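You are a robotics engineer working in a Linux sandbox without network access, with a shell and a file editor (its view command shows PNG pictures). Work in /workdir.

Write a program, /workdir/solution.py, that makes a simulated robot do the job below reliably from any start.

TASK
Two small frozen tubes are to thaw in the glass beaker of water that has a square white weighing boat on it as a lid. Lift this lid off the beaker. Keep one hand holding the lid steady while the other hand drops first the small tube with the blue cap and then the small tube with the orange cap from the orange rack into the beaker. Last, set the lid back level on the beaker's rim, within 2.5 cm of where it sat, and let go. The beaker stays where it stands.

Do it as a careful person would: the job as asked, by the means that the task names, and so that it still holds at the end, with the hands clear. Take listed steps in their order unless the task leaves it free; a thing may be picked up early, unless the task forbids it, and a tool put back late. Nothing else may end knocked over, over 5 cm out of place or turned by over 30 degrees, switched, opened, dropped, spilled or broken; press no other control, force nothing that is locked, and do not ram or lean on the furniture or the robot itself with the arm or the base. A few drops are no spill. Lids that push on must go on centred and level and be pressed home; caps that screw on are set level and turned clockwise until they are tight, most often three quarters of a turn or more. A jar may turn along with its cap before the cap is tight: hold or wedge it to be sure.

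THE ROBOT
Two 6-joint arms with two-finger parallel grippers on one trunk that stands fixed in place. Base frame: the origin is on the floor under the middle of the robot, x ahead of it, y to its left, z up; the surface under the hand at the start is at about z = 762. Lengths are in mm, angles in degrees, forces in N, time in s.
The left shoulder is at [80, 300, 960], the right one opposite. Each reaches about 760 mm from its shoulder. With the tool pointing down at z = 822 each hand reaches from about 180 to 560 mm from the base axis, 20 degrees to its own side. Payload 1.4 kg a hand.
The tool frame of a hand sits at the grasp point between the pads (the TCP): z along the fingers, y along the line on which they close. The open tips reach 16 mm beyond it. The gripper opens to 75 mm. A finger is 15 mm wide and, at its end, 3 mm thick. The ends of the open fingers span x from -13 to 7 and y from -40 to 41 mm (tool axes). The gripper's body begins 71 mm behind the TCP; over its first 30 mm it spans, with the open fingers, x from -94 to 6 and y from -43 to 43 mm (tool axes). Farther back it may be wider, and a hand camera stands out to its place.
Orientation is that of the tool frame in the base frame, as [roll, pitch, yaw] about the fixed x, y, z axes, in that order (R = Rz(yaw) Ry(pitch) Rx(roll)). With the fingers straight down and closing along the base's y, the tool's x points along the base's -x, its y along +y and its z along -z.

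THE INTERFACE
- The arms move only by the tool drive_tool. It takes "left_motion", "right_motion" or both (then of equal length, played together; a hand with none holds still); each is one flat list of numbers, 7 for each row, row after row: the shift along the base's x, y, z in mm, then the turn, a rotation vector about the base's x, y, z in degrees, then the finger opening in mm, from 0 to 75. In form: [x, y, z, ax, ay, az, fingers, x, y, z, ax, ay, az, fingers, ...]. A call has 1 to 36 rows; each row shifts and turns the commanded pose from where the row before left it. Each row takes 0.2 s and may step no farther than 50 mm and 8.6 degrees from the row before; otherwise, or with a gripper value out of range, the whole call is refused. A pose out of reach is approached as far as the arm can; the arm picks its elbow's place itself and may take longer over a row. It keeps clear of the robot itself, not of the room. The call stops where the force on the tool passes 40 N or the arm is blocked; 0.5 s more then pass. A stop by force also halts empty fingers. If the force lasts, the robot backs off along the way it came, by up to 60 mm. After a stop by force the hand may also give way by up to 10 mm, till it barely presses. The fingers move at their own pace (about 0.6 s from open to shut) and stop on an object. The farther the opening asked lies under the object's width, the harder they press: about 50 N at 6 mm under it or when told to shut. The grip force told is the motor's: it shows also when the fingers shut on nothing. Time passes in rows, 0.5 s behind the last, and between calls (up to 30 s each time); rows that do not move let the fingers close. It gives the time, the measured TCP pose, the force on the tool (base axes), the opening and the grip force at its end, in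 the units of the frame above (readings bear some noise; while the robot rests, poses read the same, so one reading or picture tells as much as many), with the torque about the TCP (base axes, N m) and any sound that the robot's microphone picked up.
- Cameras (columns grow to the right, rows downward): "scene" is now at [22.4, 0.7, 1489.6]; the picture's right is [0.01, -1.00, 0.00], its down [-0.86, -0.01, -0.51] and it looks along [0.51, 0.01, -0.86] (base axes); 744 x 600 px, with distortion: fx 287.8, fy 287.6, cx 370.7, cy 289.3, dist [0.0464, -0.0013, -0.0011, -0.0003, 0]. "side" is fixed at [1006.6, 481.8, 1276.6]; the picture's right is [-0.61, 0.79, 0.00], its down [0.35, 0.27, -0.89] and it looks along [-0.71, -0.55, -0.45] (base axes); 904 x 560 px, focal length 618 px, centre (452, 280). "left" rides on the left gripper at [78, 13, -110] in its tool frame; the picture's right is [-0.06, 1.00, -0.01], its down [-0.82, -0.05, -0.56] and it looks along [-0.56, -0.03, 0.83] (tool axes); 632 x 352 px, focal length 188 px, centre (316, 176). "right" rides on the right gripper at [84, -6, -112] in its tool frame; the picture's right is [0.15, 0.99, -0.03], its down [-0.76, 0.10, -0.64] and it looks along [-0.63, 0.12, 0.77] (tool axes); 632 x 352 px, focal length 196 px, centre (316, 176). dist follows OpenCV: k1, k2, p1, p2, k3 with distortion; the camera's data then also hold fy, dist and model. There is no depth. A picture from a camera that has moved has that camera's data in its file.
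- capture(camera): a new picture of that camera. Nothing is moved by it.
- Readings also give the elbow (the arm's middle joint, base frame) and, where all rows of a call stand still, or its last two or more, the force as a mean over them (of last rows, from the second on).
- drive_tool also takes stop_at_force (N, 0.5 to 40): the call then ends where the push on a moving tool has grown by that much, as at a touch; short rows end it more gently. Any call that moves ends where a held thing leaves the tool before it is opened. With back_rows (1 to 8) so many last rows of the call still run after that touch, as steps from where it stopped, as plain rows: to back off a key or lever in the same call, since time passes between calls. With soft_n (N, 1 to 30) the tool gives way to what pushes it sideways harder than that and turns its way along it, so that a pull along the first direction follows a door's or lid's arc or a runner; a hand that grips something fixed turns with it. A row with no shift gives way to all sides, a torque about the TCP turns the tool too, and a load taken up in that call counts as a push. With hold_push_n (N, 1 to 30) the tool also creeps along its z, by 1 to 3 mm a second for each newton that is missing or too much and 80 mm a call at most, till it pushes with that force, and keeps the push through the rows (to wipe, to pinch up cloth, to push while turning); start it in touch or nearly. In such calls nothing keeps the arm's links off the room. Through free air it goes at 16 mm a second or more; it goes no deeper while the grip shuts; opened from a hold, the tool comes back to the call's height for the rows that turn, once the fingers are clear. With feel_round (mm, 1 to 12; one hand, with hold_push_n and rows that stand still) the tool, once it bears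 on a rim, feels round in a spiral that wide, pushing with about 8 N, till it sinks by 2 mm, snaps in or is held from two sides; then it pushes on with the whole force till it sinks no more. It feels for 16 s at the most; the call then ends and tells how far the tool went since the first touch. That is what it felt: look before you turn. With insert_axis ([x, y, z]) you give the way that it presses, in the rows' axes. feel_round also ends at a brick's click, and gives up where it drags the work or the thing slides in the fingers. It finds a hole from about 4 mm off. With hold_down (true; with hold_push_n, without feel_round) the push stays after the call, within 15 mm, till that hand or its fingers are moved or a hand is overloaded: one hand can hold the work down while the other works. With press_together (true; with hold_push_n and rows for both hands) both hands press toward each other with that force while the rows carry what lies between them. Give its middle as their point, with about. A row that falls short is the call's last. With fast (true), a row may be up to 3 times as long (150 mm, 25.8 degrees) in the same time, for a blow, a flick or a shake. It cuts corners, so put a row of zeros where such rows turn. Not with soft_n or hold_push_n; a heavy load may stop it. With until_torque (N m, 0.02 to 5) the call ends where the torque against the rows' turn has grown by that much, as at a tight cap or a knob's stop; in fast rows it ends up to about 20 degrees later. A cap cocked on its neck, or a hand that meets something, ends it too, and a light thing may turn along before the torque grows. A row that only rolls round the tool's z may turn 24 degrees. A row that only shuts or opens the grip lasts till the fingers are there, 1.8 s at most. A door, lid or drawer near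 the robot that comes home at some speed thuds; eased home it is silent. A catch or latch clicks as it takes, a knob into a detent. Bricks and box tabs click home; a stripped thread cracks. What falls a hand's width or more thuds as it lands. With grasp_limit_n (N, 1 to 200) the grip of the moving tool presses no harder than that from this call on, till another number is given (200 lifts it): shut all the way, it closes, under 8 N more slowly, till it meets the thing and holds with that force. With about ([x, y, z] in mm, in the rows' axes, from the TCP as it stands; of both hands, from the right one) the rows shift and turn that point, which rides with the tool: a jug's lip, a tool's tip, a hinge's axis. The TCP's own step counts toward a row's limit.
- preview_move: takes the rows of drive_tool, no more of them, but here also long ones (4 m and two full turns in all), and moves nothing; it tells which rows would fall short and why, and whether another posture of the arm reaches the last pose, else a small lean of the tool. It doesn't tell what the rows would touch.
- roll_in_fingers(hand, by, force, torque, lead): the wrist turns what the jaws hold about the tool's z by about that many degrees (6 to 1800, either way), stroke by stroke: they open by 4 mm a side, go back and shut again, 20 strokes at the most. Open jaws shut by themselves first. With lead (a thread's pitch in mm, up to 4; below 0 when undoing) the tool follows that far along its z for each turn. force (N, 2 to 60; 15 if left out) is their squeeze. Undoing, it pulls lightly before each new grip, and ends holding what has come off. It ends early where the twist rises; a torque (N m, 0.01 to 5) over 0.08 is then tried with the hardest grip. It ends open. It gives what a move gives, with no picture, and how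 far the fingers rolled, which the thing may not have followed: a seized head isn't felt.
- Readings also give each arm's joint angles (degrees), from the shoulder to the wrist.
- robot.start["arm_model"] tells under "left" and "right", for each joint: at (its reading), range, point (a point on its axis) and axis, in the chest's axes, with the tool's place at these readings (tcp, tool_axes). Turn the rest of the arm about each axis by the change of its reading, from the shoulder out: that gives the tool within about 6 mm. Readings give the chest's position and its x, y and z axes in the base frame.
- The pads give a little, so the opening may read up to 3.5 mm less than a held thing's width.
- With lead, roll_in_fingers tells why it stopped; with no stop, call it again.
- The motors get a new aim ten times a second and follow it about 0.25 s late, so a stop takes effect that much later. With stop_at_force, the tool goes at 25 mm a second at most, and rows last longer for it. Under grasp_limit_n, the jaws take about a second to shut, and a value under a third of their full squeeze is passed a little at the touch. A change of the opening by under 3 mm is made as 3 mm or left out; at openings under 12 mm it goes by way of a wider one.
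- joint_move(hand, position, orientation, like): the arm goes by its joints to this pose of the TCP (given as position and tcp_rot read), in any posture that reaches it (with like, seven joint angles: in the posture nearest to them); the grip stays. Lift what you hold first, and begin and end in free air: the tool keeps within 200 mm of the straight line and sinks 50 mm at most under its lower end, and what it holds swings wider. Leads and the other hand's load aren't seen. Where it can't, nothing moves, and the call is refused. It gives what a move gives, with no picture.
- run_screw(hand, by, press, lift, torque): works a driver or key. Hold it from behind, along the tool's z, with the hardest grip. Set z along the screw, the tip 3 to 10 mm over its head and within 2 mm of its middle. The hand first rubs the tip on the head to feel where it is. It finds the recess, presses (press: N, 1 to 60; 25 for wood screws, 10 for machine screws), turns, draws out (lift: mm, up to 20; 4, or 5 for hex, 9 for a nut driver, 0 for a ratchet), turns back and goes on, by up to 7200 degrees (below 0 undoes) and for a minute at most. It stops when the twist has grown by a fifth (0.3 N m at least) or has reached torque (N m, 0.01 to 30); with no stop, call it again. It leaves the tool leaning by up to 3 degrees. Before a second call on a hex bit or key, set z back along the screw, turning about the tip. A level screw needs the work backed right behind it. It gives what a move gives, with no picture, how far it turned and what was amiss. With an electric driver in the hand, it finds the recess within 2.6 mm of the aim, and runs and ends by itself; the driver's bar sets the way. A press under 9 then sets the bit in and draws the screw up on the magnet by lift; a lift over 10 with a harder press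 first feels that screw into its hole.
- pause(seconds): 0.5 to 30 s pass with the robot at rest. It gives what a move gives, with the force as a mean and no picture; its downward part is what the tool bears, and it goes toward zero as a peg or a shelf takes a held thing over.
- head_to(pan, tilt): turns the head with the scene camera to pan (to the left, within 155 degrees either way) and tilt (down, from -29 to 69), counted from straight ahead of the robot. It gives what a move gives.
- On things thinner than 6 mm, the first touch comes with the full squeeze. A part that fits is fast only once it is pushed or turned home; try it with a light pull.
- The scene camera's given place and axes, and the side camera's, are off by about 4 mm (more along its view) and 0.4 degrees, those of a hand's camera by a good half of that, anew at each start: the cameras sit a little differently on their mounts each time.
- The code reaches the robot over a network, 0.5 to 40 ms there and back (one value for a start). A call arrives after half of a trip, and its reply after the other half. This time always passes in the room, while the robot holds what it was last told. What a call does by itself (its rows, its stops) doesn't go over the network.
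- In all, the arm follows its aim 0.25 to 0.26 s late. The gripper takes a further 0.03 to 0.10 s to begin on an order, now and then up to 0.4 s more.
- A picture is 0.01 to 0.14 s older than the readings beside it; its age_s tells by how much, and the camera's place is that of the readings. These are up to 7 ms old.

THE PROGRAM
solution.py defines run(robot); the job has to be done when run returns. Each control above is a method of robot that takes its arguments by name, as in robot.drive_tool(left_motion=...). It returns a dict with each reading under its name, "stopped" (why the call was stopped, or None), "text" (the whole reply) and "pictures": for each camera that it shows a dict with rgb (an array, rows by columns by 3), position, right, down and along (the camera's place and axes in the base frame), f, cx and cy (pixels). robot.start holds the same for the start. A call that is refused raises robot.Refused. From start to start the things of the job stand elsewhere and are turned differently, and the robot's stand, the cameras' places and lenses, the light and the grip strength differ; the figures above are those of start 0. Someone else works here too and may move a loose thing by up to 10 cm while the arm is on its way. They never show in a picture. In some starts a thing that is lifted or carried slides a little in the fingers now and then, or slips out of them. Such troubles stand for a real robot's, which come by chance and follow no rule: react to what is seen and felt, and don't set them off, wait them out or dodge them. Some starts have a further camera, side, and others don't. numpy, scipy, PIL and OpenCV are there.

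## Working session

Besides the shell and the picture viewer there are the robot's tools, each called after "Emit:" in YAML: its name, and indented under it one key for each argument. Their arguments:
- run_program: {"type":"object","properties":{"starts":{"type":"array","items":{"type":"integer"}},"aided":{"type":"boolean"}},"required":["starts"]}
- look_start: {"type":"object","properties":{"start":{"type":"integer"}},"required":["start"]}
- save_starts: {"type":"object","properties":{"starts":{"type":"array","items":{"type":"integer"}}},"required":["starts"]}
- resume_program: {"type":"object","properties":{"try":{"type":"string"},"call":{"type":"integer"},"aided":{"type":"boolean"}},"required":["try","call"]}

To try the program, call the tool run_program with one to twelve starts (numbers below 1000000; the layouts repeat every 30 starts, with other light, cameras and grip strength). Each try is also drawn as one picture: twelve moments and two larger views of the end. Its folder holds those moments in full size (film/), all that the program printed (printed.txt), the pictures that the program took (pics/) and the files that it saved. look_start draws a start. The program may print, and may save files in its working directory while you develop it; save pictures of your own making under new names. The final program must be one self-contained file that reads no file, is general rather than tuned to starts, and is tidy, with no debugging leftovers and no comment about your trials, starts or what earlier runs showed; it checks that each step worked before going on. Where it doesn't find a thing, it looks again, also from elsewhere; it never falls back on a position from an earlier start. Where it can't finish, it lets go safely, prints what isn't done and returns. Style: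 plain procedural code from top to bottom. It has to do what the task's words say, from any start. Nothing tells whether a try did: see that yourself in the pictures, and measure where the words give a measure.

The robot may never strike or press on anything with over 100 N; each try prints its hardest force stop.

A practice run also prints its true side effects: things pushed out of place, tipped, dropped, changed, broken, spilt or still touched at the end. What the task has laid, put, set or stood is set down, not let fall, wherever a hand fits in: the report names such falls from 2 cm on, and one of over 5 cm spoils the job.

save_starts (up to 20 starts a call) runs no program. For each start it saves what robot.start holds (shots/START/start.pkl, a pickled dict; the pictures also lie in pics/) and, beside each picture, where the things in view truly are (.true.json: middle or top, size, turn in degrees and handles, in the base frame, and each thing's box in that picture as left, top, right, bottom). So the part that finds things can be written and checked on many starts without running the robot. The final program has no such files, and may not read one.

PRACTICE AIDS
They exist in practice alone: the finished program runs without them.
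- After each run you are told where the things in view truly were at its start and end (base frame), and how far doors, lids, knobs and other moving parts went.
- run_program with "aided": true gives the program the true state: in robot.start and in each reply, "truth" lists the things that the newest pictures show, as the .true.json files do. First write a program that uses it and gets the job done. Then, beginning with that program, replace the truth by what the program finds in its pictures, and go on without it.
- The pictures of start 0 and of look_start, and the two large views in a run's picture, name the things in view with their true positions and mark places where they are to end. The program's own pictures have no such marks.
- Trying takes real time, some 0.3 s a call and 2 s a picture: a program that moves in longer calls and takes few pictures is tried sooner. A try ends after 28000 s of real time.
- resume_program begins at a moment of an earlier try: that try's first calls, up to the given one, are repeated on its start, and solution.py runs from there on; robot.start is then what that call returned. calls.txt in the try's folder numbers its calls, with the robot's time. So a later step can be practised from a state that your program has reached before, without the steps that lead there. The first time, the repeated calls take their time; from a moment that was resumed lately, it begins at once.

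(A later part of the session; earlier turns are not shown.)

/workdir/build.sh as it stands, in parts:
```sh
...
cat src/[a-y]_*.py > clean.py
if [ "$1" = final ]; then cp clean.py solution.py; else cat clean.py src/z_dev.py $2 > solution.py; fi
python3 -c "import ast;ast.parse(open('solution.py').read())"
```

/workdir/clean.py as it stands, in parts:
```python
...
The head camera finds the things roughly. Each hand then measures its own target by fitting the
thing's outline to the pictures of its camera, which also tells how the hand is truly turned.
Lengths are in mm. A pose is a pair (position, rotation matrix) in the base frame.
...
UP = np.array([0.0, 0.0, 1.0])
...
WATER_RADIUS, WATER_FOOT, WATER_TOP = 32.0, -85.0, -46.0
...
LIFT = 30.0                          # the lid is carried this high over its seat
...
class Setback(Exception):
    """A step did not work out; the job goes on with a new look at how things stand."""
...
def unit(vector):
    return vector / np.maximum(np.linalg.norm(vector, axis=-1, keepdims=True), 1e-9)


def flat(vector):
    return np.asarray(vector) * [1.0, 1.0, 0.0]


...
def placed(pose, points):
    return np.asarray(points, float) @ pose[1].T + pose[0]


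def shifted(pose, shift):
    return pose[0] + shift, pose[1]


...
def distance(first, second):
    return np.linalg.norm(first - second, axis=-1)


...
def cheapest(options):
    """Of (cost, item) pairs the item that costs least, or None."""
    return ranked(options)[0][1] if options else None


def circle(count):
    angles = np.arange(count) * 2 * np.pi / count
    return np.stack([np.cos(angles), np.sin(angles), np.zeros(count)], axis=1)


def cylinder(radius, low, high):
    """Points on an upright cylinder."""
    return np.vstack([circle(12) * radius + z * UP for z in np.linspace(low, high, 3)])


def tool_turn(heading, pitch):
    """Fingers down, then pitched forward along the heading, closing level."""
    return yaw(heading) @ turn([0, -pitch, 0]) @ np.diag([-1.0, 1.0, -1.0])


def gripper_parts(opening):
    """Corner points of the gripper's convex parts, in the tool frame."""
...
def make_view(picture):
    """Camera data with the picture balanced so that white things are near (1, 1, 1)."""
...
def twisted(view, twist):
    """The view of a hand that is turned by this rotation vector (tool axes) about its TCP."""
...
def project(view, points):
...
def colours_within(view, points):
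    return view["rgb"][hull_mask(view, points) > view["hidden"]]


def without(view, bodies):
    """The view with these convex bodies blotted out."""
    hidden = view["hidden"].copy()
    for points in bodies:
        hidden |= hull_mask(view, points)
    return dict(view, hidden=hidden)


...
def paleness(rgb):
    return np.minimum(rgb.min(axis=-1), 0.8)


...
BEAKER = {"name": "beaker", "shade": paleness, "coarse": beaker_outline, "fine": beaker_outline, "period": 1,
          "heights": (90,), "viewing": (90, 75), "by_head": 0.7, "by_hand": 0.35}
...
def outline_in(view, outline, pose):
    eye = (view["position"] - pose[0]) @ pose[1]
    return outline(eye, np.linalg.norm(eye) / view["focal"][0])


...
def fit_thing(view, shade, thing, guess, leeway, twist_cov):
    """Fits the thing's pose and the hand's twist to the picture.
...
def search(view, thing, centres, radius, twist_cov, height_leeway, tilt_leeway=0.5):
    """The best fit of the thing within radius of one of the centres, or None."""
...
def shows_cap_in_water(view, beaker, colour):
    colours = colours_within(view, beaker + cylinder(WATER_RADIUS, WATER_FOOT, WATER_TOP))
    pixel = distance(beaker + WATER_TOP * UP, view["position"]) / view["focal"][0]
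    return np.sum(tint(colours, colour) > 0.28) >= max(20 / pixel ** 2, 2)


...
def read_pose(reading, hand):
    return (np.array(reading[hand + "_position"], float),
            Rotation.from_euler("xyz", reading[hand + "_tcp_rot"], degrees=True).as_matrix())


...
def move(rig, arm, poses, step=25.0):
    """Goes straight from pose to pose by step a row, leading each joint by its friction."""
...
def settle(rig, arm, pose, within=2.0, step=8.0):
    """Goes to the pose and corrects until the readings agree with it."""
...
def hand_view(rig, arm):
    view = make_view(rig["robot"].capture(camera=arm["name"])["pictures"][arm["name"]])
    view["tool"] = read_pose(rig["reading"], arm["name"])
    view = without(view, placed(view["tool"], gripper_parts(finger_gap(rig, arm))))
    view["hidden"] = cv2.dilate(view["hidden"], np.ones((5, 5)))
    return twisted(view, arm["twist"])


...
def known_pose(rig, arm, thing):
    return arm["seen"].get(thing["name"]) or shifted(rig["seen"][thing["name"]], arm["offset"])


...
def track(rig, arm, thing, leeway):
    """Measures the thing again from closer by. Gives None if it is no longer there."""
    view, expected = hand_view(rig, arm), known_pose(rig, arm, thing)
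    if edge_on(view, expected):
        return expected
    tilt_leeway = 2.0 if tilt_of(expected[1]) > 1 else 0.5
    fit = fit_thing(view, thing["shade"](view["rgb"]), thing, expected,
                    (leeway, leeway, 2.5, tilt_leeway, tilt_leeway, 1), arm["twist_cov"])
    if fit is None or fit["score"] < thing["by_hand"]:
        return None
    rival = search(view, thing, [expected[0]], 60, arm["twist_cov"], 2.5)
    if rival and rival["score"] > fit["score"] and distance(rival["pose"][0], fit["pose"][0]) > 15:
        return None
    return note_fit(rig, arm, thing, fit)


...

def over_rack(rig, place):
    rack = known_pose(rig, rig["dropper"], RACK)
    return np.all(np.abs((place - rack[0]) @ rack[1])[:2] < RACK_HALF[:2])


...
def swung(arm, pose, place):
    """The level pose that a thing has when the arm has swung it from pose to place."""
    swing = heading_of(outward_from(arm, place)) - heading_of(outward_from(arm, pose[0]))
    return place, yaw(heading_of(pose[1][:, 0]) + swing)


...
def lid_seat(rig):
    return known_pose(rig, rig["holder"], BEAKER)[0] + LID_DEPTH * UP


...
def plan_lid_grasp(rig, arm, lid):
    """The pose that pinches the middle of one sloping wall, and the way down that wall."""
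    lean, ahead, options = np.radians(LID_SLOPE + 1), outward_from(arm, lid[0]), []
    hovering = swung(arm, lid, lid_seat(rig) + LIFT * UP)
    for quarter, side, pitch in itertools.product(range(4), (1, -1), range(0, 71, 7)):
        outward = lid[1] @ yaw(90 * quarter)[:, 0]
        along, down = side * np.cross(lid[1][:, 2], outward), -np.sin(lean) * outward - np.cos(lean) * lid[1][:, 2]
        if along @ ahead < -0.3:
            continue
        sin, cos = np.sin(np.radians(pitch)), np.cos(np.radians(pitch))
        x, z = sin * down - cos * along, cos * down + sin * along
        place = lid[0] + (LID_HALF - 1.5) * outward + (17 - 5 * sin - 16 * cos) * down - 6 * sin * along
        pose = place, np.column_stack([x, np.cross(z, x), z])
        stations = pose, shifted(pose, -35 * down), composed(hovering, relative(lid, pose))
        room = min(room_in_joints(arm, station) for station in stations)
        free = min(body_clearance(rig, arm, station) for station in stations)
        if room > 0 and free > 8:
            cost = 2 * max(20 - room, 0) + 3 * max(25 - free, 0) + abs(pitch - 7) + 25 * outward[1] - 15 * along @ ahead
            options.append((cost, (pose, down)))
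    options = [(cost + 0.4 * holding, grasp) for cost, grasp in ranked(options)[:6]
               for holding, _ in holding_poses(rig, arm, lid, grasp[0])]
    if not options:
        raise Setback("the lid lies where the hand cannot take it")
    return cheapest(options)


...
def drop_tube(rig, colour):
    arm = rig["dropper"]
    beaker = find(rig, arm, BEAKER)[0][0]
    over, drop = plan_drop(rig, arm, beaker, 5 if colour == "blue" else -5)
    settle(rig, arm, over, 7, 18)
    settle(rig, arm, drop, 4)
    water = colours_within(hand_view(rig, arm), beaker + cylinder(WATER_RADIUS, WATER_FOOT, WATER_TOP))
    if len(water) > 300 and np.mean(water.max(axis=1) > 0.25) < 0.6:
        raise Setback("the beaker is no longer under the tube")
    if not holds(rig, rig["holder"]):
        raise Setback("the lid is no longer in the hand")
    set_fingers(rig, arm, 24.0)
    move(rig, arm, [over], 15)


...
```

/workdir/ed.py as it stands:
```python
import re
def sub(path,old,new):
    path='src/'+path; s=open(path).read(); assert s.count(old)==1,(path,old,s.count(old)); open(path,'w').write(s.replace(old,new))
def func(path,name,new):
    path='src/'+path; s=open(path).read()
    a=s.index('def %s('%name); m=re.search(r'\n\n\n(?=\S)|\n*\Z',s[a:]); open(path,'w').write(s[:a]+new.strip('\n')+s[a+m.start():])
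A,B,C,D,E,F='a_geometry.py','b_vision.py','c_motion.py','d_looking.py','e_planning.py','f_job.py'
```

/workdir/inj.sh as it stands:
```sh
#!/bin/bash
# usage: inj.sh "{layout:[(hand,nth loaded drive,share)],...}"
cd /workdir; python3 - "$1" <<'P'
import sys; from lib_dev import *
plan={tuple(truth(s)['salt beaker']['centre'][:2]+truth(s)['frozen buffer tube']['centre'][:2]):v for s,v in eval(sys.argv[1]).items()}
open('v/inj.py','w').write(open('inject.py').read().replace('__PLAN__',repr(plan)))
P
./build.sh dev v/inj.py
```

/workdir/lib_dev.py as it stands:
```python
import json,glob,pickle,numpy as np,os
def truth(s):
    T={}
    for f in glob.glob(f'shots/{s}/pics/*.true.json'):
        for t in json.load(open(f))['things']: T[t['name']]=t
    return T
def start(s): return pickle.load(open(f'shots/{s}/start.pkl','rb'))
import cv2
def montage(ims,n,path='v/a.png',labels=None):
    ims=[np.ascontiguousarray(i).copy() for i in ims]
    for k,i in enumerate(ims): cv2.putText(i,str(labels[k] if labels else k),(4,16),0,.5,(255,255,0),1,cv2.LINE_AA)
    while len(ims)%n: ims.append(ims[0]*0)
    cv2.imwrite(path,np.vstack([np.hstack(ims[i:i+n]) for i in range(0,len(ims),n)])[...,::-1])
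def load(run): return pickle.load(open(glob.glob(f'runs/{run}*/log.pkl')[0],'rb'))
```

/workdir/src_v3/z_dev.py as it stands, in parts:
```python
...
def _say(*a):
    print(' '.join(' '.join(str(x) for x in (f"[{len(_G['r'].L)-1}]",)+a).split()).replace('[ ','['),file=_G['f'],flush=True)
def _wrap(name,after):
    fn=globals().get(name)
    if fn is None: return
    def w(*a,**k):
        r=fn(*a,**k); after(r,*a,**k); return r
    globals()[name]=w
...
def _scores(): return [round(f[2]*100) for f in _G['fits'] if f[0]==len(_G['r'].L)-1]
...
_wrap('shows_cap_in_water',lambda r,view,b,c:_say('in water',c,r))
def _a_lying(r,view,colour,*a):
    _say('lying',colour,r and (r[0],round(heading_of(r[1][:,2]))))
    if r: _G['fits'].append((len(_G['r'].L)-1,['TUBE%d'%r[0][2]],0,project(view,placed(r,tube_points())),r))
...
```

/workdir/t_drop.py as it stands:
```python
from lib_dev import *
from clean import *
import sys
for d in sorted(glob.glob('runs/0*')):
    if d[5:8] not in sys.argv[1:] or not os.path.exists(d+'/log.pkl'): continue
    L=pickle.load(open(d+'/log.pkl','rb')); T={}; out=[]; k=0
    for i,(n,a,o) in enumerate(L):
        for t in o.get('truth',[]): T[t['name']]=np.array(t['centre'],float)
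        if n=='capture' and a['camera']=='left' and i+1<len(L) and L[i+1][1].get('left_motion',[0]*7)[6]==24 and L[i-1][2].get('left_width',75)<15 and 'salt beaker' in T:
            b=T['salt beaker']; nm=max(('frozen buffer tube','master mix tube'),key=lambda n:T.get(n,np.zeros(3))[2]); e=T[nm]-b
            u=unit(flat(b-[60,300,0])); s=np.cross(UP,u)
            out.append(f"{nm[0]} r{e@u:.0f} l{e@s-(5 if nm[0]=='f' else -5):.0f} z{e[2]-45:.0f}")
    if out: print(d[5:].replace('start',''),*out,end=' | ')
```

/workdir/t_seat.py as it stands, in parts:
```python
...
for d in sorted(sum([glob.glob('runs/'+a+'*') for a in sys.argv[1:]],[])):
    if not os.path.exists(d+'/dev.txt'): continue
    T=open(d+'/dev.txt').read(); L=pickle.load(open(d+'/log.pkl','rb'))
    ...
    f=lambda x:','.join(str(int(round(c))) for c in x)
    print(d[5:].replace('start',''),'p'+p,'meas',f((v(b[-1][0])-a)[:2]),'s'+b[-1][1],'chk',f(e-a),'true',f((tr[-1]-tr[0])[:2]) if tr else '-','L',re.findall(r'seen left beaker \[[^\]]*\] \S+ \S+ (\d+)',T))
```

```bash
cd /workdir && cat > mkdrop.py <<'E'
from lib_dev import *
from clean import *
import re
num=lambda s:np.array([float(x) for x in s.split()])
out=[]
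for d in sorted(glob.glob('runs/0*')):
    if d[5:8] not in '009 011 012 013 016 017'.split(): continue
    L=pickle.load(open(d+'/log.pkl','rb')); T={}; txt=open(d+'/dev.txt').read().split('\n')
    for i,(n,a,o) in enumerate(L):
        for t in o.get('truth',[]): T[t['name']]=np.array(t['centre'],float)
        if n=='capture' and a['camera']=='left' and i+1<len(L) and L[i+1][1].get('left_motion',[0]*7)[6]==24 and 11<L[i-1][2].get('left_width',75)<15 and 'salt beaker' in T:
            pre=[l for l in txt if l[:1]=='[' and int(l[1:l.index(']')])<i]
            s=[l for l in pre if 'seen left beaker' in l][-1]; m=[l for l in pre if 'move left' in l][-1]
            B=num(re.search(r'beaker \[(.*?)\]',s)[1]); tw=num(re.search(r'tw \[(.*?)\]',s)[1]); err=num(re.search(r'err \[(.*?)\]',m)[1]); p=int(re.search(r' p (\d+)',m)[1])
            rd=L[i-1][2]; v=make_view(o['pictures']['left']); v['tool']=read_pose(rd,'left')
            v=without(v,placed(v['tool'],gripper_parts(rd['left_width']))); v['hidden']=cv2.dilate(v['hidden'],np.ones((5,5))); v=twisted(v,tw)
            b=T['salt beaker']; nm=max(('frozen buffer tube','master mix tube'),key=lambda n:T.get(n,np.zeros(3))[2]); e=T[nm]-b
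            u=unit(flat(b-[60,300,0])); sd=np.cross(UP,u); e=e-sd*(5 if nm[0]=='f' else -5)-err
            out.append((d[5:].replace('start','')+nm[0],v,B,flat(e),u,sd,p))
pickle.dump(out,open('drop.pkl','wb')); print(len(out))
E
python3 mkdrop.py; cat > t_drop2.py <<'E'
from lib_dev import *
from clean import *
D=pickle.load(open('drop.pkl','rb')); R=[]; ims=[]; lab=[]
for name,v,B,e,u,s,p in D:
    f=search(v,BEAKER,[B],20,.02*np.eye(3),6) or fit_thing(v,paleness(v['rgb']),BEAKER,(B,np.eye(3)),(10,10,6,.5,.5,1),.02*np.eye(3))
    im=(np.clip(v['rgb'],0,1)*255).astype(np.uint8)
    if f:
        r=e+flat(B-f['pose'][0])*-1; R.append([e@u,e@s,r@u,r@s]); print(name,p,f"{e@u:.0f},{e@s:.0f}>{r@u:.0f},{r@s:.0f} s{f['score']*100:.0f}",end=' | ')
        for q in project(v,placed(f['pose'],outline_in(v,beaker_outline,f['pose'])[0])): cv2.circle(im,(int(q[0]*8),int(q[1]*8)),7,(0,255,0),-1,cv2.LINE_AA,3)
    else: print(name,p,'none',end=' | ')
    ims.append(im[:190,200:420]); lab.append(f'{name} {p}')
print(); print(np.sqrt(np.mean(np.square(R),0)),np.abs(R).max(0)); montage(ims[:40],8,labels=lab)
E
python3 t_drop2.py
```

```text
35
009_60m 55 5,8>2,0 s63 | 009_65f 52 3,2>5,-4 s68 | 009_65m 52 3,4>2,-2 s56 | 009_67m 62 4,2>-0,-2 s68 | 009_68f 55 -5,-5>1,1 s47 | 009_68m 55 -8,-1>0,3 s84 | 009_79m 65 0,-5>3,1 s72 | 011_61f 52 9,-2>1,3 s70 | 011_63f 62 5,7>7,-1 s76 | 011_67f 45 12,1>11,-1 s81 | 011_67m 62 4,3>-1,-1 s74 | 011_79m 65 -1,-6>3,-0 s72 | 012_64f 52 -5,-3>3,-0 s75 | 012_79m 65 -0,-2>3,3 s69 | 013_101f 52 4,-2>2,-3 s47 | 013_101m 52 2,-0>2,-1 s78 | 013_104f 60 4,-6>7,1 s78 | 013_104m 60 3,-5>3,1 s48 | 013_92f 52 -4,2>1,1 s46 | 013_92m 52 -2,0>-5,0 s36 | 013_98f 57 -5,-9>5,-1 s80 | 013_98m 57 -5,-10>2,-2 s66 | 016_152f 52 2,-3>5,-2 s79 | 016_152m 52 2,-3>-2,-3 s66 | 016_154f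 52 -5,-8>5,-1 s69 | 016_154m 52 -6,-7>-3,-2 s62 | 016_160f 52 11,-12>14,-3 s53 | 016_160m 52 8,-8>4,-1 s58 | 016_162f 52 -1,-1>3,1 s75 | 016_162m 52 -1,1>4,1 s70 | 017_152f 52 0,-5>2,-3 s40 | 017_154m 52 -4,-7>-2,-0 s73 | 017_160f 52 10,-12>11,-2 s53 | 017_162m 52 -4,-1>-8,2 s53 | 017_79m 65 0,-6>1,1 s69 | 
[5.15393578 5.56414495 5.0076697  1.74850877] [12.15904824 11.69934115 14.41891096  3.58022204]/workdir/clean.py:197: RuntimeWarning: invalid value encountered in divide
  return cv2.filter2D(image, -1, area / area.sum())
```

View /workdir/v/a.png

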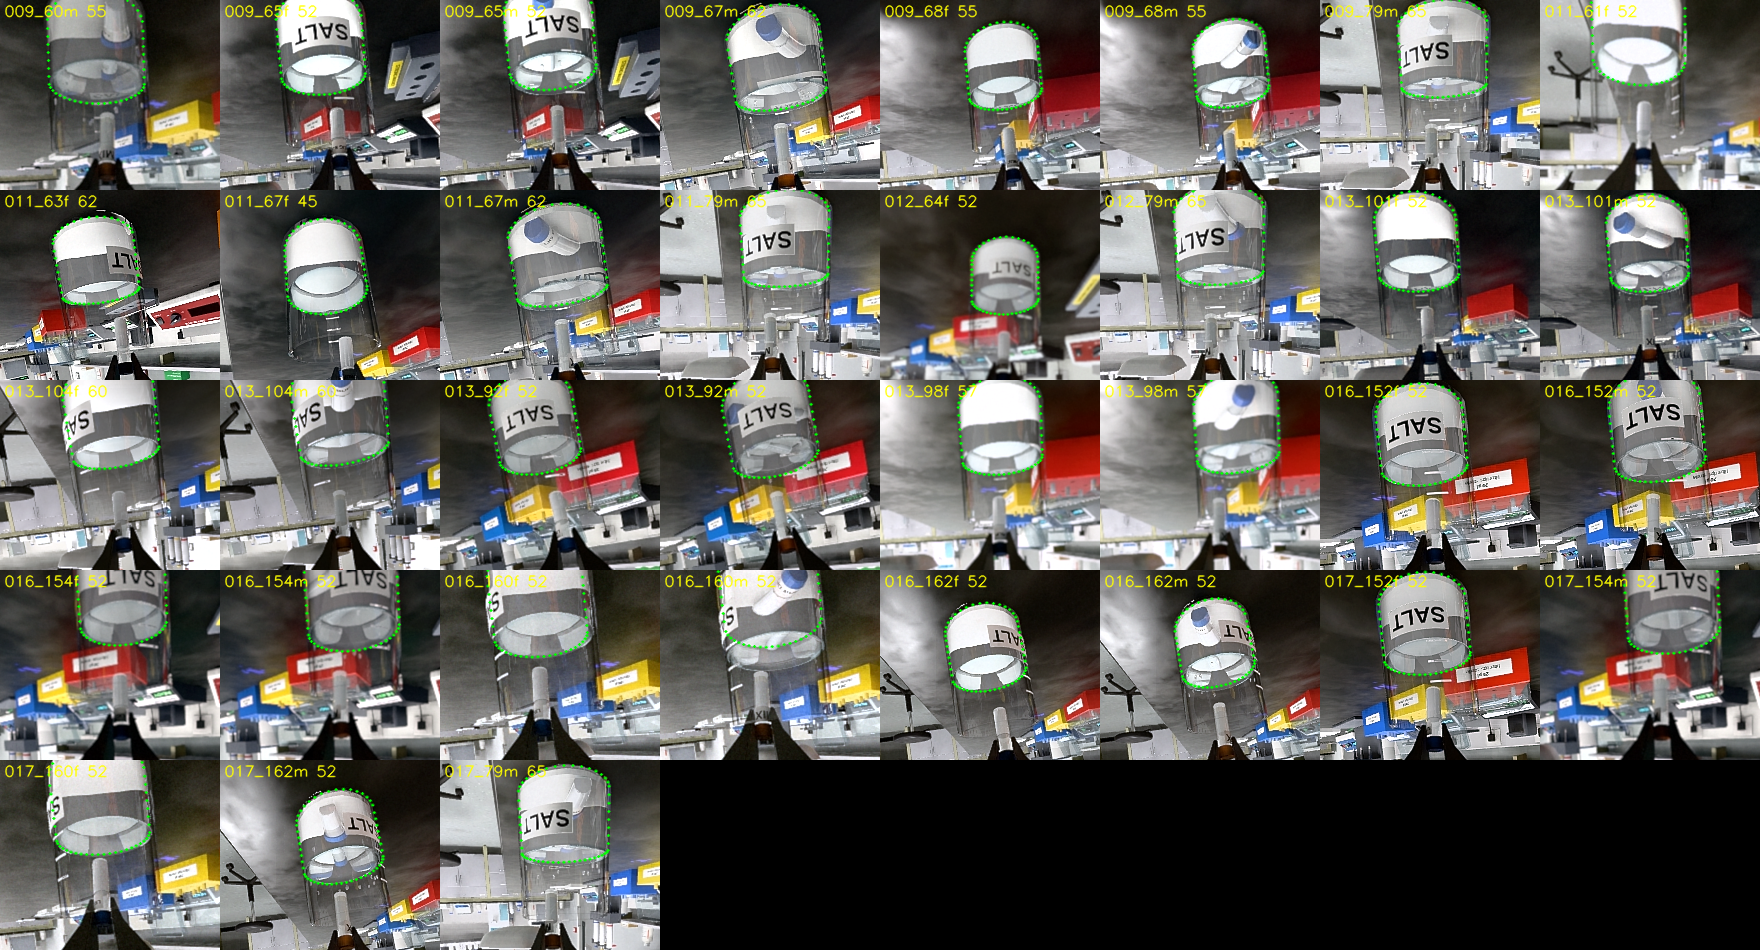

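```bash
cd /workdir && cat > t_drop2.py <<'E'
from lib_dev import *
from clean import *
D=pickle.load(open('drop.pkl','rb'))
for starts in ((0,),(0,-12,12)):
  for lz in (1.5,6,12):
    for cut in (0,25):
        R=[];S=[]
        for name,v,B,e,u,s,p in D:
            h=v['hidden'].copy(); h[:cut]=1; v=dict(v,hidden=h)
            fs=[fit_thing(v,paleness(v['rgb']),BEAKER,(B+k*s,np.eye(3)),(10,10,lz,.5,.5,1),.02*np.eye(3)) for k in starts]
            f=max([f for f in fs if f],key=lambda f:f['score']); d=f['pose'][0]-B
            R.append([(e+d)@u,(e+d/2)@u,(e+d)@s]); S.append(f['score'])
        print(starts,lz,cut,np.sqrt(np.mean(np.square(R),0)).round(1),np.abs(R).max(0).round(1),np.sort(S)[:4].round(2))
E
python3 t_drop2.py
```

```text
(0,) 1.5 0 [6.3 5.2 2.3] [28.  19.5 10. ] [0.38 0.43 0.43 0.48]
(0,) 1.5 25 [6.7 5.2 2.4] [24.9 17.9  9.1] [0.29 0.49 0.49 0.53]
(0,) 6 0 [4.4 4.  1.6] [11.4 11.8  3.5] [0.48 0.49 0.55 0.56]
(0,) 6 25 [5.7 4.  2. ] [20.2 11.8  5.5] [0.39 0.52 0.53 0.57]
(0,) 12 0 [4.4 4.  1.6] [11.4 11.8  3.5] [0.49 0.56 0.56 0.58]
(0,) 12 25 [5.5 3.8 2.1] [20.6 11.8  5.5] [0.36 0.52 0.56 0.57]
(0, -12, 12) 1.5 0 [4.2 4.  1.6] [11.5 11.9  3.7] [0.43 0.47 0.48 0.48]
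(0, -12, 12) 1.5 25 [5.2 4.2 1.9] [16.7 11.9  4.9] [0.48 0.52 0.53 0.56]
(0, -12, 12) 6 0 [4.5 4.1 1.6] [11.4 11.8  3.7] [0.48 0.56 0.58 0.6 ]
(0, -12, 12) 6 25 [4.8 3.7 1.8] [11.4 11.8  3.6] [0.54 0.56 0.57 0.58]
(0, -12, 12) 12 0 [4.5 4.1 1.6] [11.4 11.8  3.4] [0.56 0.56 0.58 0.6 ]
(0, -12, 12) 12 25 [4.8 3.7 1.8] [11.4 11.8  3.7] [0.54 0.56 0.58 0.6 ]
```

```bash
cd /workdir && python3 - <<'E'
from ed import *
sub(A,'''def tool_turn(''','''def water_points(beaker):
    return beaker + cylinder(WATER_RADIUS, WATER_FOOT, WATER_TOP)


def tool_turn(''')
sub(B,'colours_within(view, beaker + cylinder(WATER_RADIUS, WATER_FOOT, WATER_TOP))','colours_within(view, water_points(beaker))')
sub(D,'''        return expected
    tilt_leeway''','''        return expected
    water = water_points(known_pose(rig, arm, BEAKER)[0])
    if distance(water.mean(axis=0), view["position"]) < distance(expected[0], view["position"]):
        view = without(view, [water])
    tilt_leeway''')
sub(D,'''def over_rack(''','''def look_into_beaker(rig, arm, beaker):
    """How far from this place the beaker stands, as seen from right over its mouth."""
    view = hand_view(rig, arm)
    water = colours_within(view, water_points(beaker))
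    if len(water) > 300 and np.mean(water.max(axis=1) > 0.25) < 0.6:
        raise Setback("the beaker is no longer under the tube")
    shade, shifts = paleness(view["rgb"]), [(-0.45, np.zeros(3))]
    for sideways in (0, -12, 12):
        guess = beaker + sideways * view["tool"][1][:, 1], np.eye(3)
        fit = fit_thing(view, shade, BEAKER, guess, (10, 10, 6, 0.5, 0.5, 1), 0.02 * np.eye(3))
        if fit:
            shifts.append((-fit["score"], fit["pose"][0] - beaker))
    return np.clip(cheapest(shifts), [-20, -20, 0], [20, 20, 10])


def over_rack(''')
sub(F,'''    settle(rig, arm, drop, 4)
    water = colours_within(hand_view(rig, arm), beaker + cylinder(WATER_RADIUS, WATER_FOOT, WATER_TOP))
    if len(water) > 300 and np.mean(water.max(axis=1) > 0.25) < 0.6:
        raise Setback("the beaker is no longer under the tube")
''','''    settle(rig, arm, shifted(drop, 15 * UP), 6)
    shift = look_into_beaker(rig, arm, beaker)
    settle(rig, arm, shifted(drop, shift), 3.5)
''')
sub(F,'move(rig, arm, [over], 15)','move(rig, arm, [shifted(over, shift)], 15)')
sub(E,'''    hovering = swung(arm, lid, lid_seat(rig) + LIFT * UP)
    for quarter''','''    hovering = swung(arm, lid, lid_seat(rig) + LIFT * UP)
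    bite = 17 if lid[0][2] > lid_seat(rig)[2] - 30 else 13   # less where the bench is in the fingers' way
    for quarter''')
sub(E,'(17 - 5 * sin - 16 * cos)','(bite - 5 * sin - 16 * cos)')
s=open('src/z_dev.py').read()
s=s.replace("def _a_lying","_wrap('look_into_beaker',lambda r,*a:_say('into',r,_scores()))\ndef _a_lying")
open('src/z_dev.py','w').write(s)
E
./inj.sh "{15:[('lid',2,.4)],10:[],8:[],0:[('blue',4,.9)],3:[('orange',3,.9)],7:[('lid',2,.6)]}" && echo ok
```

```text
ok
```

Emit:
run_program:
  starts: [165,160,98,60,123,187]
  aided: true

```text
start 165: the program ran to its end; ended at 250 s after 130 calls; force stops 0; side effects: none; picture: runs/018_start165/film.png
truly, at the start (base frame, mm): weighing boat middle [514.0, -49.0, 852.0], turned -138.0 degrees; frozen buffer tube middle [433.0, 267.0, 776.0], turned 115.0 degrees; salt beaker middle [514.0, -49.0, 797.0], turned -138.0 degrees; master mix tube middle [476.0, 245.0, 776.0], turned 8.0 degrees; water blank tube cap middle [390.0, 288.0, 800.0], turned -51.0 degrees; frozen buffer tube cap middle [433.0, 267.0, 800.0], turned 115.0 degrees; cell suspension tube cap middle [310.0, 372.0, 800.0], turned -22.0 degrees; water blank tube middle [390.0, 288.0, 776.0], turned -51.0 degrees; primer tube cap middle [411.0, 331.0, 800.0], turned -37.0 degrees; library tube cap middle [271.0, 400.0, 800.0], turned -16.0 degrees; master mix tube cap middle [476.0, 245.0, 800.0], turned 8.0 degrees; light balance tube cap middle [454.0, 310.0, 800.0], turned -43.0 degrees; cell suspension tube middle [310.0, 372.0, 776.0], turned -22.0 degrees; primer tube middle [411.0, 331.0, 776.0], turned -37.0 degrees; digest tube cap middle [338.0, 411.0, 800.0], turned -58.0 degrees; library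 tube middle [271.0, 400.0, 776.0], turned -16.0 degrees
truly, at the end (base frame, mm): weighing boat middle [531.0, -49.0, 852.0], turned -174.0 degrees; frozen buffer tube middle [513.0, -53.0, 762.0], turned 59.0 degrees; salt beaker middle [514.0, -49.0, 797.0], turned -138.0 degrees; master mix tube middle [475.0, 246.0, 776.0], turned 8.0 degrees; cell suspension tube cap middle [310.0, 372.0, 800.0], turned -22.0 degrees; library tube cap middle [271.0, 400.0, 800.0], turned -16.0 degrees; digest tube cap middle [338.0, 411.0, 800.0], turned -58.0 degrees; fresh tube cap middle [299.0, 439.0, 800.0], turned -52.0 degrees; dna tube cap middle [232.0, 427.0, 800.0], turned -60.0 degrees; water blank tube cap middle [389.0, 288.0, 800.0], turned -51.0 degrees; primer tube cap middle [411.0, 331.0, 800.0], turned -38.0 degrees; cell suspension tube middle [310.0, 372.0, 776.0], turned -22.0 degrees; bead tube cap middle [259.0, 466.0, 800.0], turned -46.0 degrees; library tube middle [271.0, 400.0, 776.0], turned -16.0 degrees; digest tube middle [338.0, 411.0, 776.0], turned -58.0 degrees; sample rack middle [294.0, 412.0, 765.0], turned -35.0 degrees
truly, parts that move: small tip box lid turns from 0 (shut) to 115 (open) degrees: -0 at the start, -0 to -0 on the way, -0 at the end; medium tip box lid turns from 0 (shut) to 115 (open) degrees: 105.1 at the start, 105.1 to 105.1 on the way, 105.1 at the end; top tube drawer slides from 0 (shut) to 440 (open) mm: 0 at the start, 0 to 0 on the way, 0 at the end
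Setback: injected drop
Setback: the left hand stays 17 mm from where it should go
Setback: the left hand stays 17 mm from where it should go
Setback: the left hand stays 17 mm from where it should go
Setback: the left hand stays 16 mm from where it should go
Setback: the left hand stays 17 mm from where it should go
Setback: the left hand stays 17 mm from where it should go
Setback: the left hand stays 16 mm from where it should go
Setback: the left hand stays 16 mm from where it should go
Setback: the left hand stays 16 mm from where it should go
Not done: the tube with the orange cap is not in the beaker

start 160: the program ran to its end; ended at 129 s after 71 calls; force stops 0; side effects: none; picture: runs/018_start160/film.png
truly, at the start (base frame, mm): weighing boat middle [484.0, -199.0, 867.0], turned -73.0 degrees; frozen buffer tube middle [536.0, 205.0, 790.0], turned -16.0 degrees; salt beaker middle [484.0, -199.0, 812.0], turned -73.0 degrees; master mix tube middle [544.0, 157.0, 790.0], turned -132.0 degrees; water blank tube cap middle [528.0, 252.0, 815.0], turned -105.0 degrees; cell suspension tube cap middle [524.0, 384.0, 815.0], turned -70.0 degrees; water blank tube middle [528.0, 252.0, 790.0], turned -105.0 degrees; cell suspension tube middle [524.0, 384.0, 790.0], turned -70.0 degrees; frozen buffer tube cap middle [536.0, 205.0, 815.0], turned -16.0 degrees; library tube cap middle [518.0, 431.0, 815.0], turned -64.0 degrees; primer tube cap middle [575.0, 260.0, 815.0], turned -91.0 degrees; library tube middle [518.0, 431.0, 790.0], turned -64.0 degrees; primer tube middle [575.0, 260.0, 790.0], turned -91.0 degrees; digest tube cap middle [572.0, 390.0, 815.0], turned -106.0 degrees; master mix tube cap middle [544.0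, 157.0, 815.0], turned -132.0 degrees; light balance tube cap middle [584.0, 213.0, 815.0], turned -97.0 degrees
truly, at the end (base frame, mm): weighing boat middle [485.0, -199.0, 867.0], turned -73.0 degrees; frozen buffer tube middle [486.0, -202.0, 776.0], turned -115.0 degrees; salt beaker middle [484.0, -200.0, 812.0], turned -73.0 degrees; master mix tube middle [483.0, -210.0, 783.0], turned 141.0 degrees; cell suspension tube cap middle [524.0, 384.0, 815.0], turned -70.0 degrees; library tube cap middle [518.0, 431.0, 815.0], turned -64.0 degrees; water blank tube cap middle [526.0, 252.0, 815.0], turned -105.0 degrees; dna tube cap middle [511.0, 479.0, 815.0], turned -108.0 degrees; cell suspension tube middle [524.0, 384.0, 790.0], turned -70.0 degrees; library tube middle [518.0, 431.0, 790.0], turned -64.0 degrees; frozen buffer tube cap middle [465.0, -190.0, 777.0], turned -115.0 degrees; master mix tube cap middle [498.0, -194.0, 793.0], turned 141.0 degrees; water blank tube middle [526.0, 252.0, 790.0], turned -105.0 degrees; dna tube middle [511.0, 479.0, 790.0], turned -108.0 degrees; digest tube cap middle [572.0, 390.0, 815.0], turned -106.0 degrees; fresh tube cap middle [565.0, 437.0, 815.0], turned -100.0 degrees
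truly, parts that move: small tip box lid turns from 0 (shut) to 115 (open) degrees: -0 at the start, -0 to -0 on the way, -0 at the end
Done: both tubes are in the beaker, and the lid is back on it.

start 98: the program ran to its end; ended at 140 s after 75 calls; force stops 0; side effects: none; picture: runs/018_start98/film.png
truly, at the start (base frame, mm): weighing boat middle [674.0, -3.0, 853.0], turned 74.0 degrees; frozen buffer tube middle [561.0, 302.0, 777.0], turned -134.0 degrees; salt beaker middle [674.0, -3.0, 798.0], turned 74.0 degrees; master mix tube middle [591.0, 264.0, 777.0], turned 171.0 degrees; cell suspension tube cap middle [441.0, 403.0, 801.0], turned -25.0 degrees; library tube cap middle [403.0, 433.0, 801.0], turned -19.0 degrees; dna tube cap middle [365.0, 462.0, 801.0], turned -63.0 degrees; cell suspension tube middle [441.0, 403.0, 777.0], turned -25.0 degrees; water blank tube cap middle [531.0, 339.0, 801.0], turned -76.0 degrees; library tube middle [403.0, 433.0, 777.0], turned -19.0 degrees; frozen buffer tube cap middle [561.0, 302.0, 801.0], turned -134.0 degrees; dna tube middle [365.0, 462.0, 777.0], turned -63.0 degrees; water blank tube middle [531.0, 339.0, 777.0], turned -76.0 degrees; master mix tube cap middle [591.0, 264.0, 801.0], turned 171.0 degrees
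truly, at the end (base frame, mm): weighing boat middle [679.0, 0.0, 853.0], turned 74.0 degrees; frozen buffer tube middle [678.0, 0.0, 763.0], turned 95.0 degrees; salt beaker middle [674.0, -3.0, 798.0], turned 74.0 degrees; master mix tube middle [680.0, -11.0, 768.0], turned 151.0 degrees; dna tube cap middle [365.0, 462.0, 801.0], turned -63.0 degrees; library tube cap middle [403.0, 433.0, 801.0], turned -19.0 degrees; cell suspension tube cap middle [441.0, 403.0, 801.0], turned -25.0 degrees; dna tube middle [365.0, 462.0, 777.0], turned -63.0 degrees; library tube middle [403.0, 433.0, 777.0], turned -19.0 degrees; bead tube cap middle [395.0, 500.0, 801.0], turned -49.0 degrees; fresh tube cap middle [433.0, 471.0, 801.0], turned -55.0 degrees; used tip pot middle [246.0, 526.0, 803.0], turned -41.0 degrees; cell suspension tube middle [441.0, 403.0, 777.0], turned -25.0 degrees; digest tube cap middle [471.0, 441.0, 801.0], turned -61.0 degrees; sample rack middle [427.0, 444.0, 766.0], turned -38.0 degrees; bead tube middle [395.0, 500.0, 777.0], turned -49.0 degrees
truly, parts that move: small tip box lid turns from 0 (shut) to 115 (open) degrees: -0 at the start, -0 to -0 on the way, -0 at the end; mini spinner power switch turns from 0 (shut) to 22 (open) degrees: 22 at the start, 22 to 22 on the way, 22 at the end; block heater heat dial turns from 0 (shut) to 240 (open) degrees: 0 at the start, 0 to 0 on the way, 0 at the end; block heater power switch turns from 0 (shut) to 22 (open) degrees: -0 at the start, -0 to -0 on the way, -0 at the end; medium tip box lid turns from 0 (shut) to 115 (open) degrees: 105.1 at the start, 105.1 to 105.1 on the way, 105.1 at the end
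Done: both tubes are in the beaker, and the lid is back on it.

start 60: the program ran to its end; ended at 146 s after 75 calls; force stops 0; side effects: none; picture: runs/018_start60/film.png
truly, at the start (base frame, mm): weighing boat middle [518.0, -221.0, 862.0], turned 52.0 degrees; frozen buffer tube middle [640.0, 209.0, 786.0], turned 75.0 degrees; salt beaker middle [518.0, -221.0, 807.0], turned 52.0 degrees; master mix tube middle [643.0, 161.0, 786.0], turned -96.0 degrees; cell suspension tube cap middle [627.0, 372.0, 810.0], turned -71.0 degrees; water blank tube cap middle [636.0, 257.0, 810.0], turned -111.0 degrees; cell suspension tube middle [627.0, 372.0, 786.0], turned -71.0 degrees; water blank tube middle [636.0, 257.0, 786.0], turned -111.0 degrees; library tube cap middle [623.0, 419.0, 810.0], turned -65.0 degrees; frozen buffer tube cap middle [640.0, 209.0, 810.0], turned 75.0 degrees; library tube middle [623.0, 419.0, 786.0], turned -65.0 degrees; dna tube cap middle [618.0, 467.0, 810.0], turned -109.0 degrees; master mix tube cap middle [643.0, 161.0, 810.0], turned -96.0 degrees; sample rack middle [648.0, 410.0, 775.0], turned -84.0 degrees; dna tube middle [618.0, 467.0, 786.0], turned -109.0 degrees; digest tube cap middle [675.0, 376.0, 810.0], turned -107.0 degrees
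truly, at the end (base frame, mm): weighing boat middle [522.0, -218.0, 862.0], turned 54.0 degrees; frozen buffer tube middle [528.0, -213.0, 772.0], turned -108.0 degrees; salt beaker middle [518.0, -221.0, 807.0], turned 52.0 degrees; master mix tube middle [522.0, -223.0, 777.0], turned -152.0 degrees; master mix tube cap middle [509.0, -204.0, 785.0], turned -152.0 degrees; frozen buffer tube cap middle [504.0, -206.0, 772.0], turned -108.0 degrees; cell suspension tube cap middle [627.0, 372.0, 810.0], turned -71.0 degrees; library tube cap middle [623.0, 419.0, 810.0], turned -65.0 degrees; dna tube cap middle [618.0, 467.0, 810.0], turned -109.0 degrees; cell suspension tube middle [627.0, 372.0, 786.0], turned -71.0 degrees; library tube middle [623.0, 419.0, 786.0], turned -65.0 degrees; water blank tube cap middle [637.0, 259.0, 810.0], turned -111.0 degrees; dna tube middle [618.0, 467.0, 786.0], turned -109.0 degrees; water blank tube middle [637.0, 259.0, 786.0], turned -111.0 degrees; sample rack middle [648.0, 410.0, 775.0], turned -84.0 degrees; digest tube cap middle [675.0, 376.0, 810.0], turned -107.0 degrees
truly, parts that move: top tube drawer slides from 0 (shut) to 440 (open) mm: 0 at the start, 0 to 0 on the way, 0 at the end; small tip box lid turns from 0 (shut) to 115 (open) degrees: -0 at the start, -0 to -0 on the way, -0 at the end
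Setback: injected drop
The blue cap is not in sight; its tube left the hand over the beaker and lies nowhere else.
Done: both tubes are in the beaker, and the lid is back on it.

start 123: the program ran to its end; ended at 136 s after 74 calls; force stops 0; side effects: none; picture: runs/018_start123/film.png
truly, at the start (base frame, mm): weighing boat middle [598.0, -131.0, 866.0], turned 178.0 degrees; frozen buffer tube middle [663.0, 28.0, 789.0], turned 40.0 degrees; salt beaker middle [598.0, -131.0, 811.0], turned 178.0 degrees; master mix tube middle [670.0, -19.0, 789.0], turned -50.0 degrees; cell suspension tube cap middle [622.0, 198.0, 814.0], turned -99.0 degrees; library tube cap middle [640.0, 242.0, 814.0], turned -93.0 degrees; cell suspension tube middle [622.0, 198.0, 789.0], turned -99.0 degrees; library tube middle [640.0, 242.0, 789.0], turned -93.0 degrees; dna tube cap middle [658.0, 286.0, 814.0], turned -137.0 degrees; dna tube middle [658.0, 286.0, 789.0], turned -137.0 degrees; used tip pot middle [656.0, 387.0, 816.0], turned -84.0 degrees; sample rack middle [658.0, 222.0, 779.0], turned -112.0 degrees; small pipette tip middle [670.0, -377.0, 791.0], turned 14.0 degrees; digest tube cap middle [666.0, 179.0, 814.0], turned -135.0 degrees; fresh tube cap middle [685.0, 224.0, 814.0], turned -129.0 degrees; digest tube middle [666.0, 179.0, 789.0], turned -135.0 degrees
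truly, at the end (base frame, mm): weighing boat middle [599.0, -132.0, 866.0], turned 179.0 degrees; frozen buffer tube middle [597.0, -143.0, 775.0], turned -120.0 degrees; salt beaker middle [598.0, -131.0, 811.0], turned 178.0 degrees; master mix tube middle [599.0, -124.0, 775.0], turned 48.0 degrees; cell suspension tube cap middle [622.0, 198.0, 814.0], turned -99.0 degrees; library tube cap middle [640.0, 242.0, 814.0], turned -93.0 degrees; used tip pot middle [656.0, 387.0, 816.0], turned -84.0 degrees; dna tube cap middle [658.0, 286.0, 814.0], turned -137.0 degrees; frozen buffer tube cap middle [576.0, -131.0, 776.0], turned -120.0 degrees; cell suspension tube middle [622.0, 198.0, 789.0], turned -99.0 degrees; library tube middle [640.0, 242.0, 789.0], turned -93.0 degrees; small pipette tip middle [670.0, -377.0, 791.0], turned 14.0 degrees; dna tube middle [658.0, 286.0, 789.0], turned -137.0 degrees
truly, parts that move: small tip box lid turns from 0 (shut) to 115 (open) degrees: -0 at the start, -0 to -0 on the way, -0 at the end; top tube drawer slides from 0 (shut) to 440 (open) mm: 0 at the start, 0 to 0 on the way, 0 at the end
Setback: injected drop
The orange cap is not in sight; its tube left the hand over the beaker and lies nowhere else.
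Done: both tubes are in the beaker, and the lid is back on it.

start 187: the program ran to its end; ended at 159 s after 86 calls; force stops 0; side effects: none; picture: runs/018_start187/film.png
truly, at the start (base frame, mm): weighing boat middle [470.0, -175.0, 854.0], turned 52.0 degrees; frozen buffer tube middle [638.0, 76.0, 778.0], turned -150.0 degrees; salt beaker middle [470.0, -175.0, 799.0], turned 52.0 degrees; master mix tube middle [653.0, 30.0, 778.0], turned 128.0 degrees; dna tube cap middle [609.0, 350.0, 802.0], turned -107.0 degrees; library tube cap middle [615.0, 302.0, 802.0], turned -63.0 degrees; dna tube middle [609.0, 350.0, 778.0], turned -107.0 degrees; cell suspension tube cap middle [622.0, 255.0, 802.0], turned -69.0 degrees; library tube middle [615.0, 302.0, 778.0], turned -63.0 degrees; cell suspension tube middle [622.0, 255.0, 778.0], turned -69.0 degrees; sample rack middle [641.0, 294.0, 767.0], turned -82.0 degrees; bead tube cap middle [656.0, 357.0, 802.0], turned -93.0 degrees; fresh tube cap middle [663.0, 309.0, 802.0], turned -99.0 degrees; bead tube middle [656.0, 357.0, 778.0], turned -93.0 degrees; digest tube cap middle [670.0, 262.0, 802.0], turned -105.0 degrees; fresh tube middle [663.0, 309.0, 778.0], turned -99.0 degrees
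truly, at the end (base frame, mm): weighing boat middle [476.0, -177.0, 854.0], turned 23.0 degrees; frozen buffer tube middle [472.0, -187.0, 764.0], turned 80.0 degrees; salt beaker middle [470.0, -175.0, 799.0], turned 52.0 degrees; master mix tube middle [478.0, -170.0, 764.0], turned 90.0 degrees; frozen buffer tube cap middle [448.0, -181.0, 764.0], turned 80.0 degrees; master mix tube cap middle [453.0, -168.0, 764.0], turned 90.0 degrees; dna tube cap middle [609.0, 350.0, 802.0], turned -107.0 degrees; library tube cap middle [615.0, 302.0, 802.0], turned -63.0 degrees; dna tube middle [609.0, 350.0, 778.0], turned -107.0 degrees; cell suspension tube cap middle [622.0, 255.0, 802.0], turned -69.0 degrees; library tube middle [615.0, 302.0, 778.0], turned -63.0 degrees; cell suspension tube middle [622.0, 255.0, 778.0], turned -69.0 degrees; bead tube cap middle [656.0, 357.0, 802.0], turned -93.0 degrees; fresh tube cap middle [663.0, 309.0, 802.0], turned -99.0 degrees; sample rack middle [641.0, 294.0, 767.0], turned -82.0 degrees; bead tube middle [656.0, 357.0, 778.0], turned -93.0 degrees
truly, parts that move: small tip box lid turns from 0 (shut) to 115 (open) degrees: -0 at the start, -0 to -0 on the way, -0 at the end; top tube drawer slides from 0 (shut) to 440 (open) mm: 0 at the start, 0 to 0 on the way, 0 at the end
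Setback: injected drop
Done: both tubes are in the beaker, and the lid is back on it.
```

```bash
cd /workdir && grep -A200 "held" runs/018_start165/dev.txt | sed -n 14,62p | cut -c1-190; echo ...; tail -16 runs/018_start165/dev.txt | cut -c1-160; python3 t_drop.py 018; grep -h into runs/018*/dev.txt | tr '\n' ' '
```

```text
[30] move right 56.6 to [594.1 26.6 774.8] p 53 err [0.7 -0.4 1.1] w 33.5
[31] seen right lid [603.6 -11.6 772.6] y7 t0 97 tw [-1.2 -0.9 1.8] [97, 100, 86, 82, 99]
[32] fingers right (0.0,) 2.3 17.0
[33] move right 64.4 to [594.9 26.4 890.1] p 53 err [-0.2 -1.6 3.6] w 2.3
[34] held [602.7 -14.1 892.8] y9 t1 [10.6 -36.2 12.5] [90, 58, 55, 29, 57, 28, 42]
[35] move right 68.8 to [644.6 -162. 889.1] p 53 err [1.8 -2.1 4.4] w 2.3
[36] move left 71.6 to [409.7 290. 915. ] p 15 err [-0.9 1.1 -1.3] w 75.1
[37] seen left rack [449.2 282.9 779.2] y153 t0 67 tw [-0.7 -3. 0.4] [66, 40, 49, 32, 67, 52, 39, 39, 63, 47, 39, 38]
[37] caps [(60, 24, 0, 0), (60, -24, 0, 0), (12, 24, 98, 0), (12, -24, 3, 0), (-36, 24, 0, 49), (-36, -24, 0, 7)]
[38] move left 75.1 to [407.3 268.8 842.9] p 35 err [-1. 0.1 0.4] w 42.5
[39] seen left rack [452. 284.1 773.5] y153 t0 74 tw [-0.5 -3.4 0.8] [74, 75, 74, 44, 37]
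[40] move left 77.8 to [418.7 269.2 815.8] p 35 err [0.3 0. -1.5] w 36.4
[41] seen left rack [452.2 283.4 773. ] y153 t0 76 tw [-0.5 -3.4 0.7] [76, 76, 54, 38, 38]
[42] move left 80.3 to [427.1 267.8 794.9] p 35 err [1.2 -0. 0.1] w 36.4
[43] seen left rack [452.2 283.1 772.6] y153 t0 70 tw [-0.4 -3.4 0.7] [70, 70, 52, 37, 34]
[44] fingers left (0.0,) 11.7 13.2
[45] move left 86.0 to [428.2 267.3 834.9] p 35 err [-0.8 -0.2 -1.3] w 11.7
[46] !! None ['left hand out of reach, approached as far as the arm can: row 23 (row 23: the arm would meet the other arm; short by 6.0 mm and 1.0 degrees)']
[46] move left 91.2 to [452.6 -3.2 933.2] p 20 err [-3.5 6.9 0.6] w 11.7
[47] seen left beaker [512.6 -43.3 843.4] y-6 t0 86 tw [-0.4 -3.4 0.7] [86, 17]
[48] move left 94.9 to [508.9 -34.2 913.4] p 52 err [-5. 5.8 -5.4] w 11.7
[49] move left 96.4 to [508.9 -34.2 913.4] p 52 err [-5.4 4.7 -6.3] w 11.7
[50] move left 98.0 to [508.9 -34.2 913.4] p 52 err [-4.5 3. -4.8] w 11.7
[51] move left 100.3 to [508.9 -34.2 877. ] p 52 err [-5.5 5.1 -9.6] w 11.7
[52] move left 102.1 to [508.9 -34.2 877. ] p 52 err [-3.1 3.2 -5.7] w 11.7
[53] move left 103.6 to [508.9 -34.2 877. ] p 52 err [-3.3 2.7 -5.6] w 11.7
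[54] move left 105.2 to [508.9 -34.2 877. ] p 52 err [-3. 2.8 -5.2] w 11.7
[55] into [6.4 -3.1 0. ] [58, 43, 60]
[56] move left 107.1 to [515.4 -37.3 862. ] p 52 err [-3. 1.6 -4.1] w 11.7
[57] move left 108.6 to [515.4 -37.3 862. ] p 52 err [-3.4 2. -4.5] w 11.7
[58] move left 110.2 to [515.4 -37.3 862. ] p 52 err [-3.2 2.3 -4.2] w 11.7
[59] move left 111.7 to [515.4 -37.3 862. ] p 52 err [-3.3 1.1 -4.6] w 11.7
[60] move left 113.2 to [515.4 -37.3 862. ] p 52 err [-3.1 1.5 -4.6] w 11.7
[61] move left 114.8 to [515.4 -37.3 862. ] p 52 err [-4.1 3.4 -5.8] w 11.7
[62] move left 116.3 to [515.4 -37.3 862. ] p 52 err [-2.8 2.2 -4.7] w 11.7
[63] fingers left (24.0,) 23.8 0.1
[64] move left 119.6 to [515.4 -37.3 913.4] p 52 err [-3.8 3.4 -5.5] w 23.8
[65] !! None ['left hand out of reach, approached as far as the arm can: row 7 (row 7: the arm would meet the other arm; short by 10.0 mm and 5.0 degrees)']
[65] move left 121.6 to [456.8 -1. 918.4] p 20 err [10.5 -5.1 -4.5] w 74.5
[66] in water blue True
[67] move left 125.6 to [397.2 285.4 906.4] p 15 err [7.2 -6.8 -8.3] w 74.5
[68] seen left rack [450.9 283.1 777.9] y153 t0 82 tw [-0.3 -3.4 0.7] [82, 65, 47, 60, 80, 46, 63, 59, 82, 65, 47, 61]
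[68] caps [(60, 24, 0, 3), (60, -24, 0, 0), (12, -24, 5, 0), (-36, 24, 0, 50), (-36, -24, 0, 5)]
[69] move left 129.0 to [451.7 248. 841.6] p 35 err [7.6 -6.5 -15.6] w 41.8
[70] move left 130.7 to [451.7 248. 841.6] p 35 err [13.9 -4.9 -6. ] w 35.8
[71] move left 132.7 to [451.7 248. 841.6] p 35 err [11.7 -3.8 -12. ] w 35.8
[71] SETBACK the left hand stays 17 mm from where it should go []
[72] move left 136.1 to [395.9 285.5 921.4] p 15 err [12.5 -3.5 -6.8] w 35.8
[73] fingers left (75.0,) 74.9 0.1
...
[117] move left 224.1 to [451.5 247.1 841. ] p 35 err [9.5 -1.8 -14.7] w 36.5
[118] move left 225.9 to [451.5 247.1 841. ] p 35 err [14.5 -1.9 -5.2] w 36.2
[119] move left 227.6 to [451.5 247.1 841. ] p 35 err [13.1 -2. -9.3] w 36.2
[119] SETBACK the left hand stays 16 mm from where it should go []
[120] move left 231.4 to [294.5 349.9 1012. ] p 15 err [9.7 -2.7 -3.8] w 36.2
[121] move right 235.5 to [504.9 -7.7 889.1] p 53 err [0.8 -0.2 -0.1] w 2.3
[122] held [514.7 -45.8 886.9] y10 t0 [10.6 -35.3 12.8] [95, 56, 54, 32, 50, 34, 39]
[122] seen right beaker [531.5 -51.4 837.8] y-3 t0 58 tw [-1.2 -0.9 1.8] [95, 56, 54, 32, 50, 34, 39, 58]
[123] move right 238.1 to [523.5 -13.2 869.8] p 53 err [-1.3 -0.5 -1.2] w 2.3
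[124] held [529.7 -53.9 866.8] y7 t0 [11.8 -37.1 12.4] [72, 61, 66, 32, 54, 27, 47]
[125] move right 240.2 to [523.9 -11.2 858.6] p 53 err [2. -0.6 5.6] w 2.3
[126] held [536.1 -52.8 862.3] y11 t1 [10.3 -38.3 14.6] [73, 78, 63, 42, 55, 43, 39]
[127] fingers right (32.0,) 32.2 0.0
[128] move right 244.9 to [499.7 -7. 936.2] p 53 err [0. -0.7 -1.2] w 32.2
[129] seen right lid [536.6 -51.3 862. ] y8 t0 94 tw [-1.2 -0.9 1.8] [94, 68, 54, 41]
[130] move right 249.8 to [294.5 -349.9 1012. ] p 15 err [0.3 -0.3 -0.3] w 75.1
[36] into [-2.2 -7. 0. ] [83, 86, 82] [33] into [2. 13.6 10. ] [42, 28, 47] [55] into [-2.9 14.7 0. ] [49, 19, 53] [55] into [6.4 -3.1 0. ] [58, 43, 60] [50] into [-2. -1.3 1.6] [81, 81, 80] [70] into [-3.4 0.6 2.6] [67, 67, 52] [58] into [-8.7 -4.2 4. ] [54, 57, 17] [34] into [12.3 0.8 0. ] [85, 84, 85] [57] into [7. 1.8 0. ] [79, 67, 79] 
```

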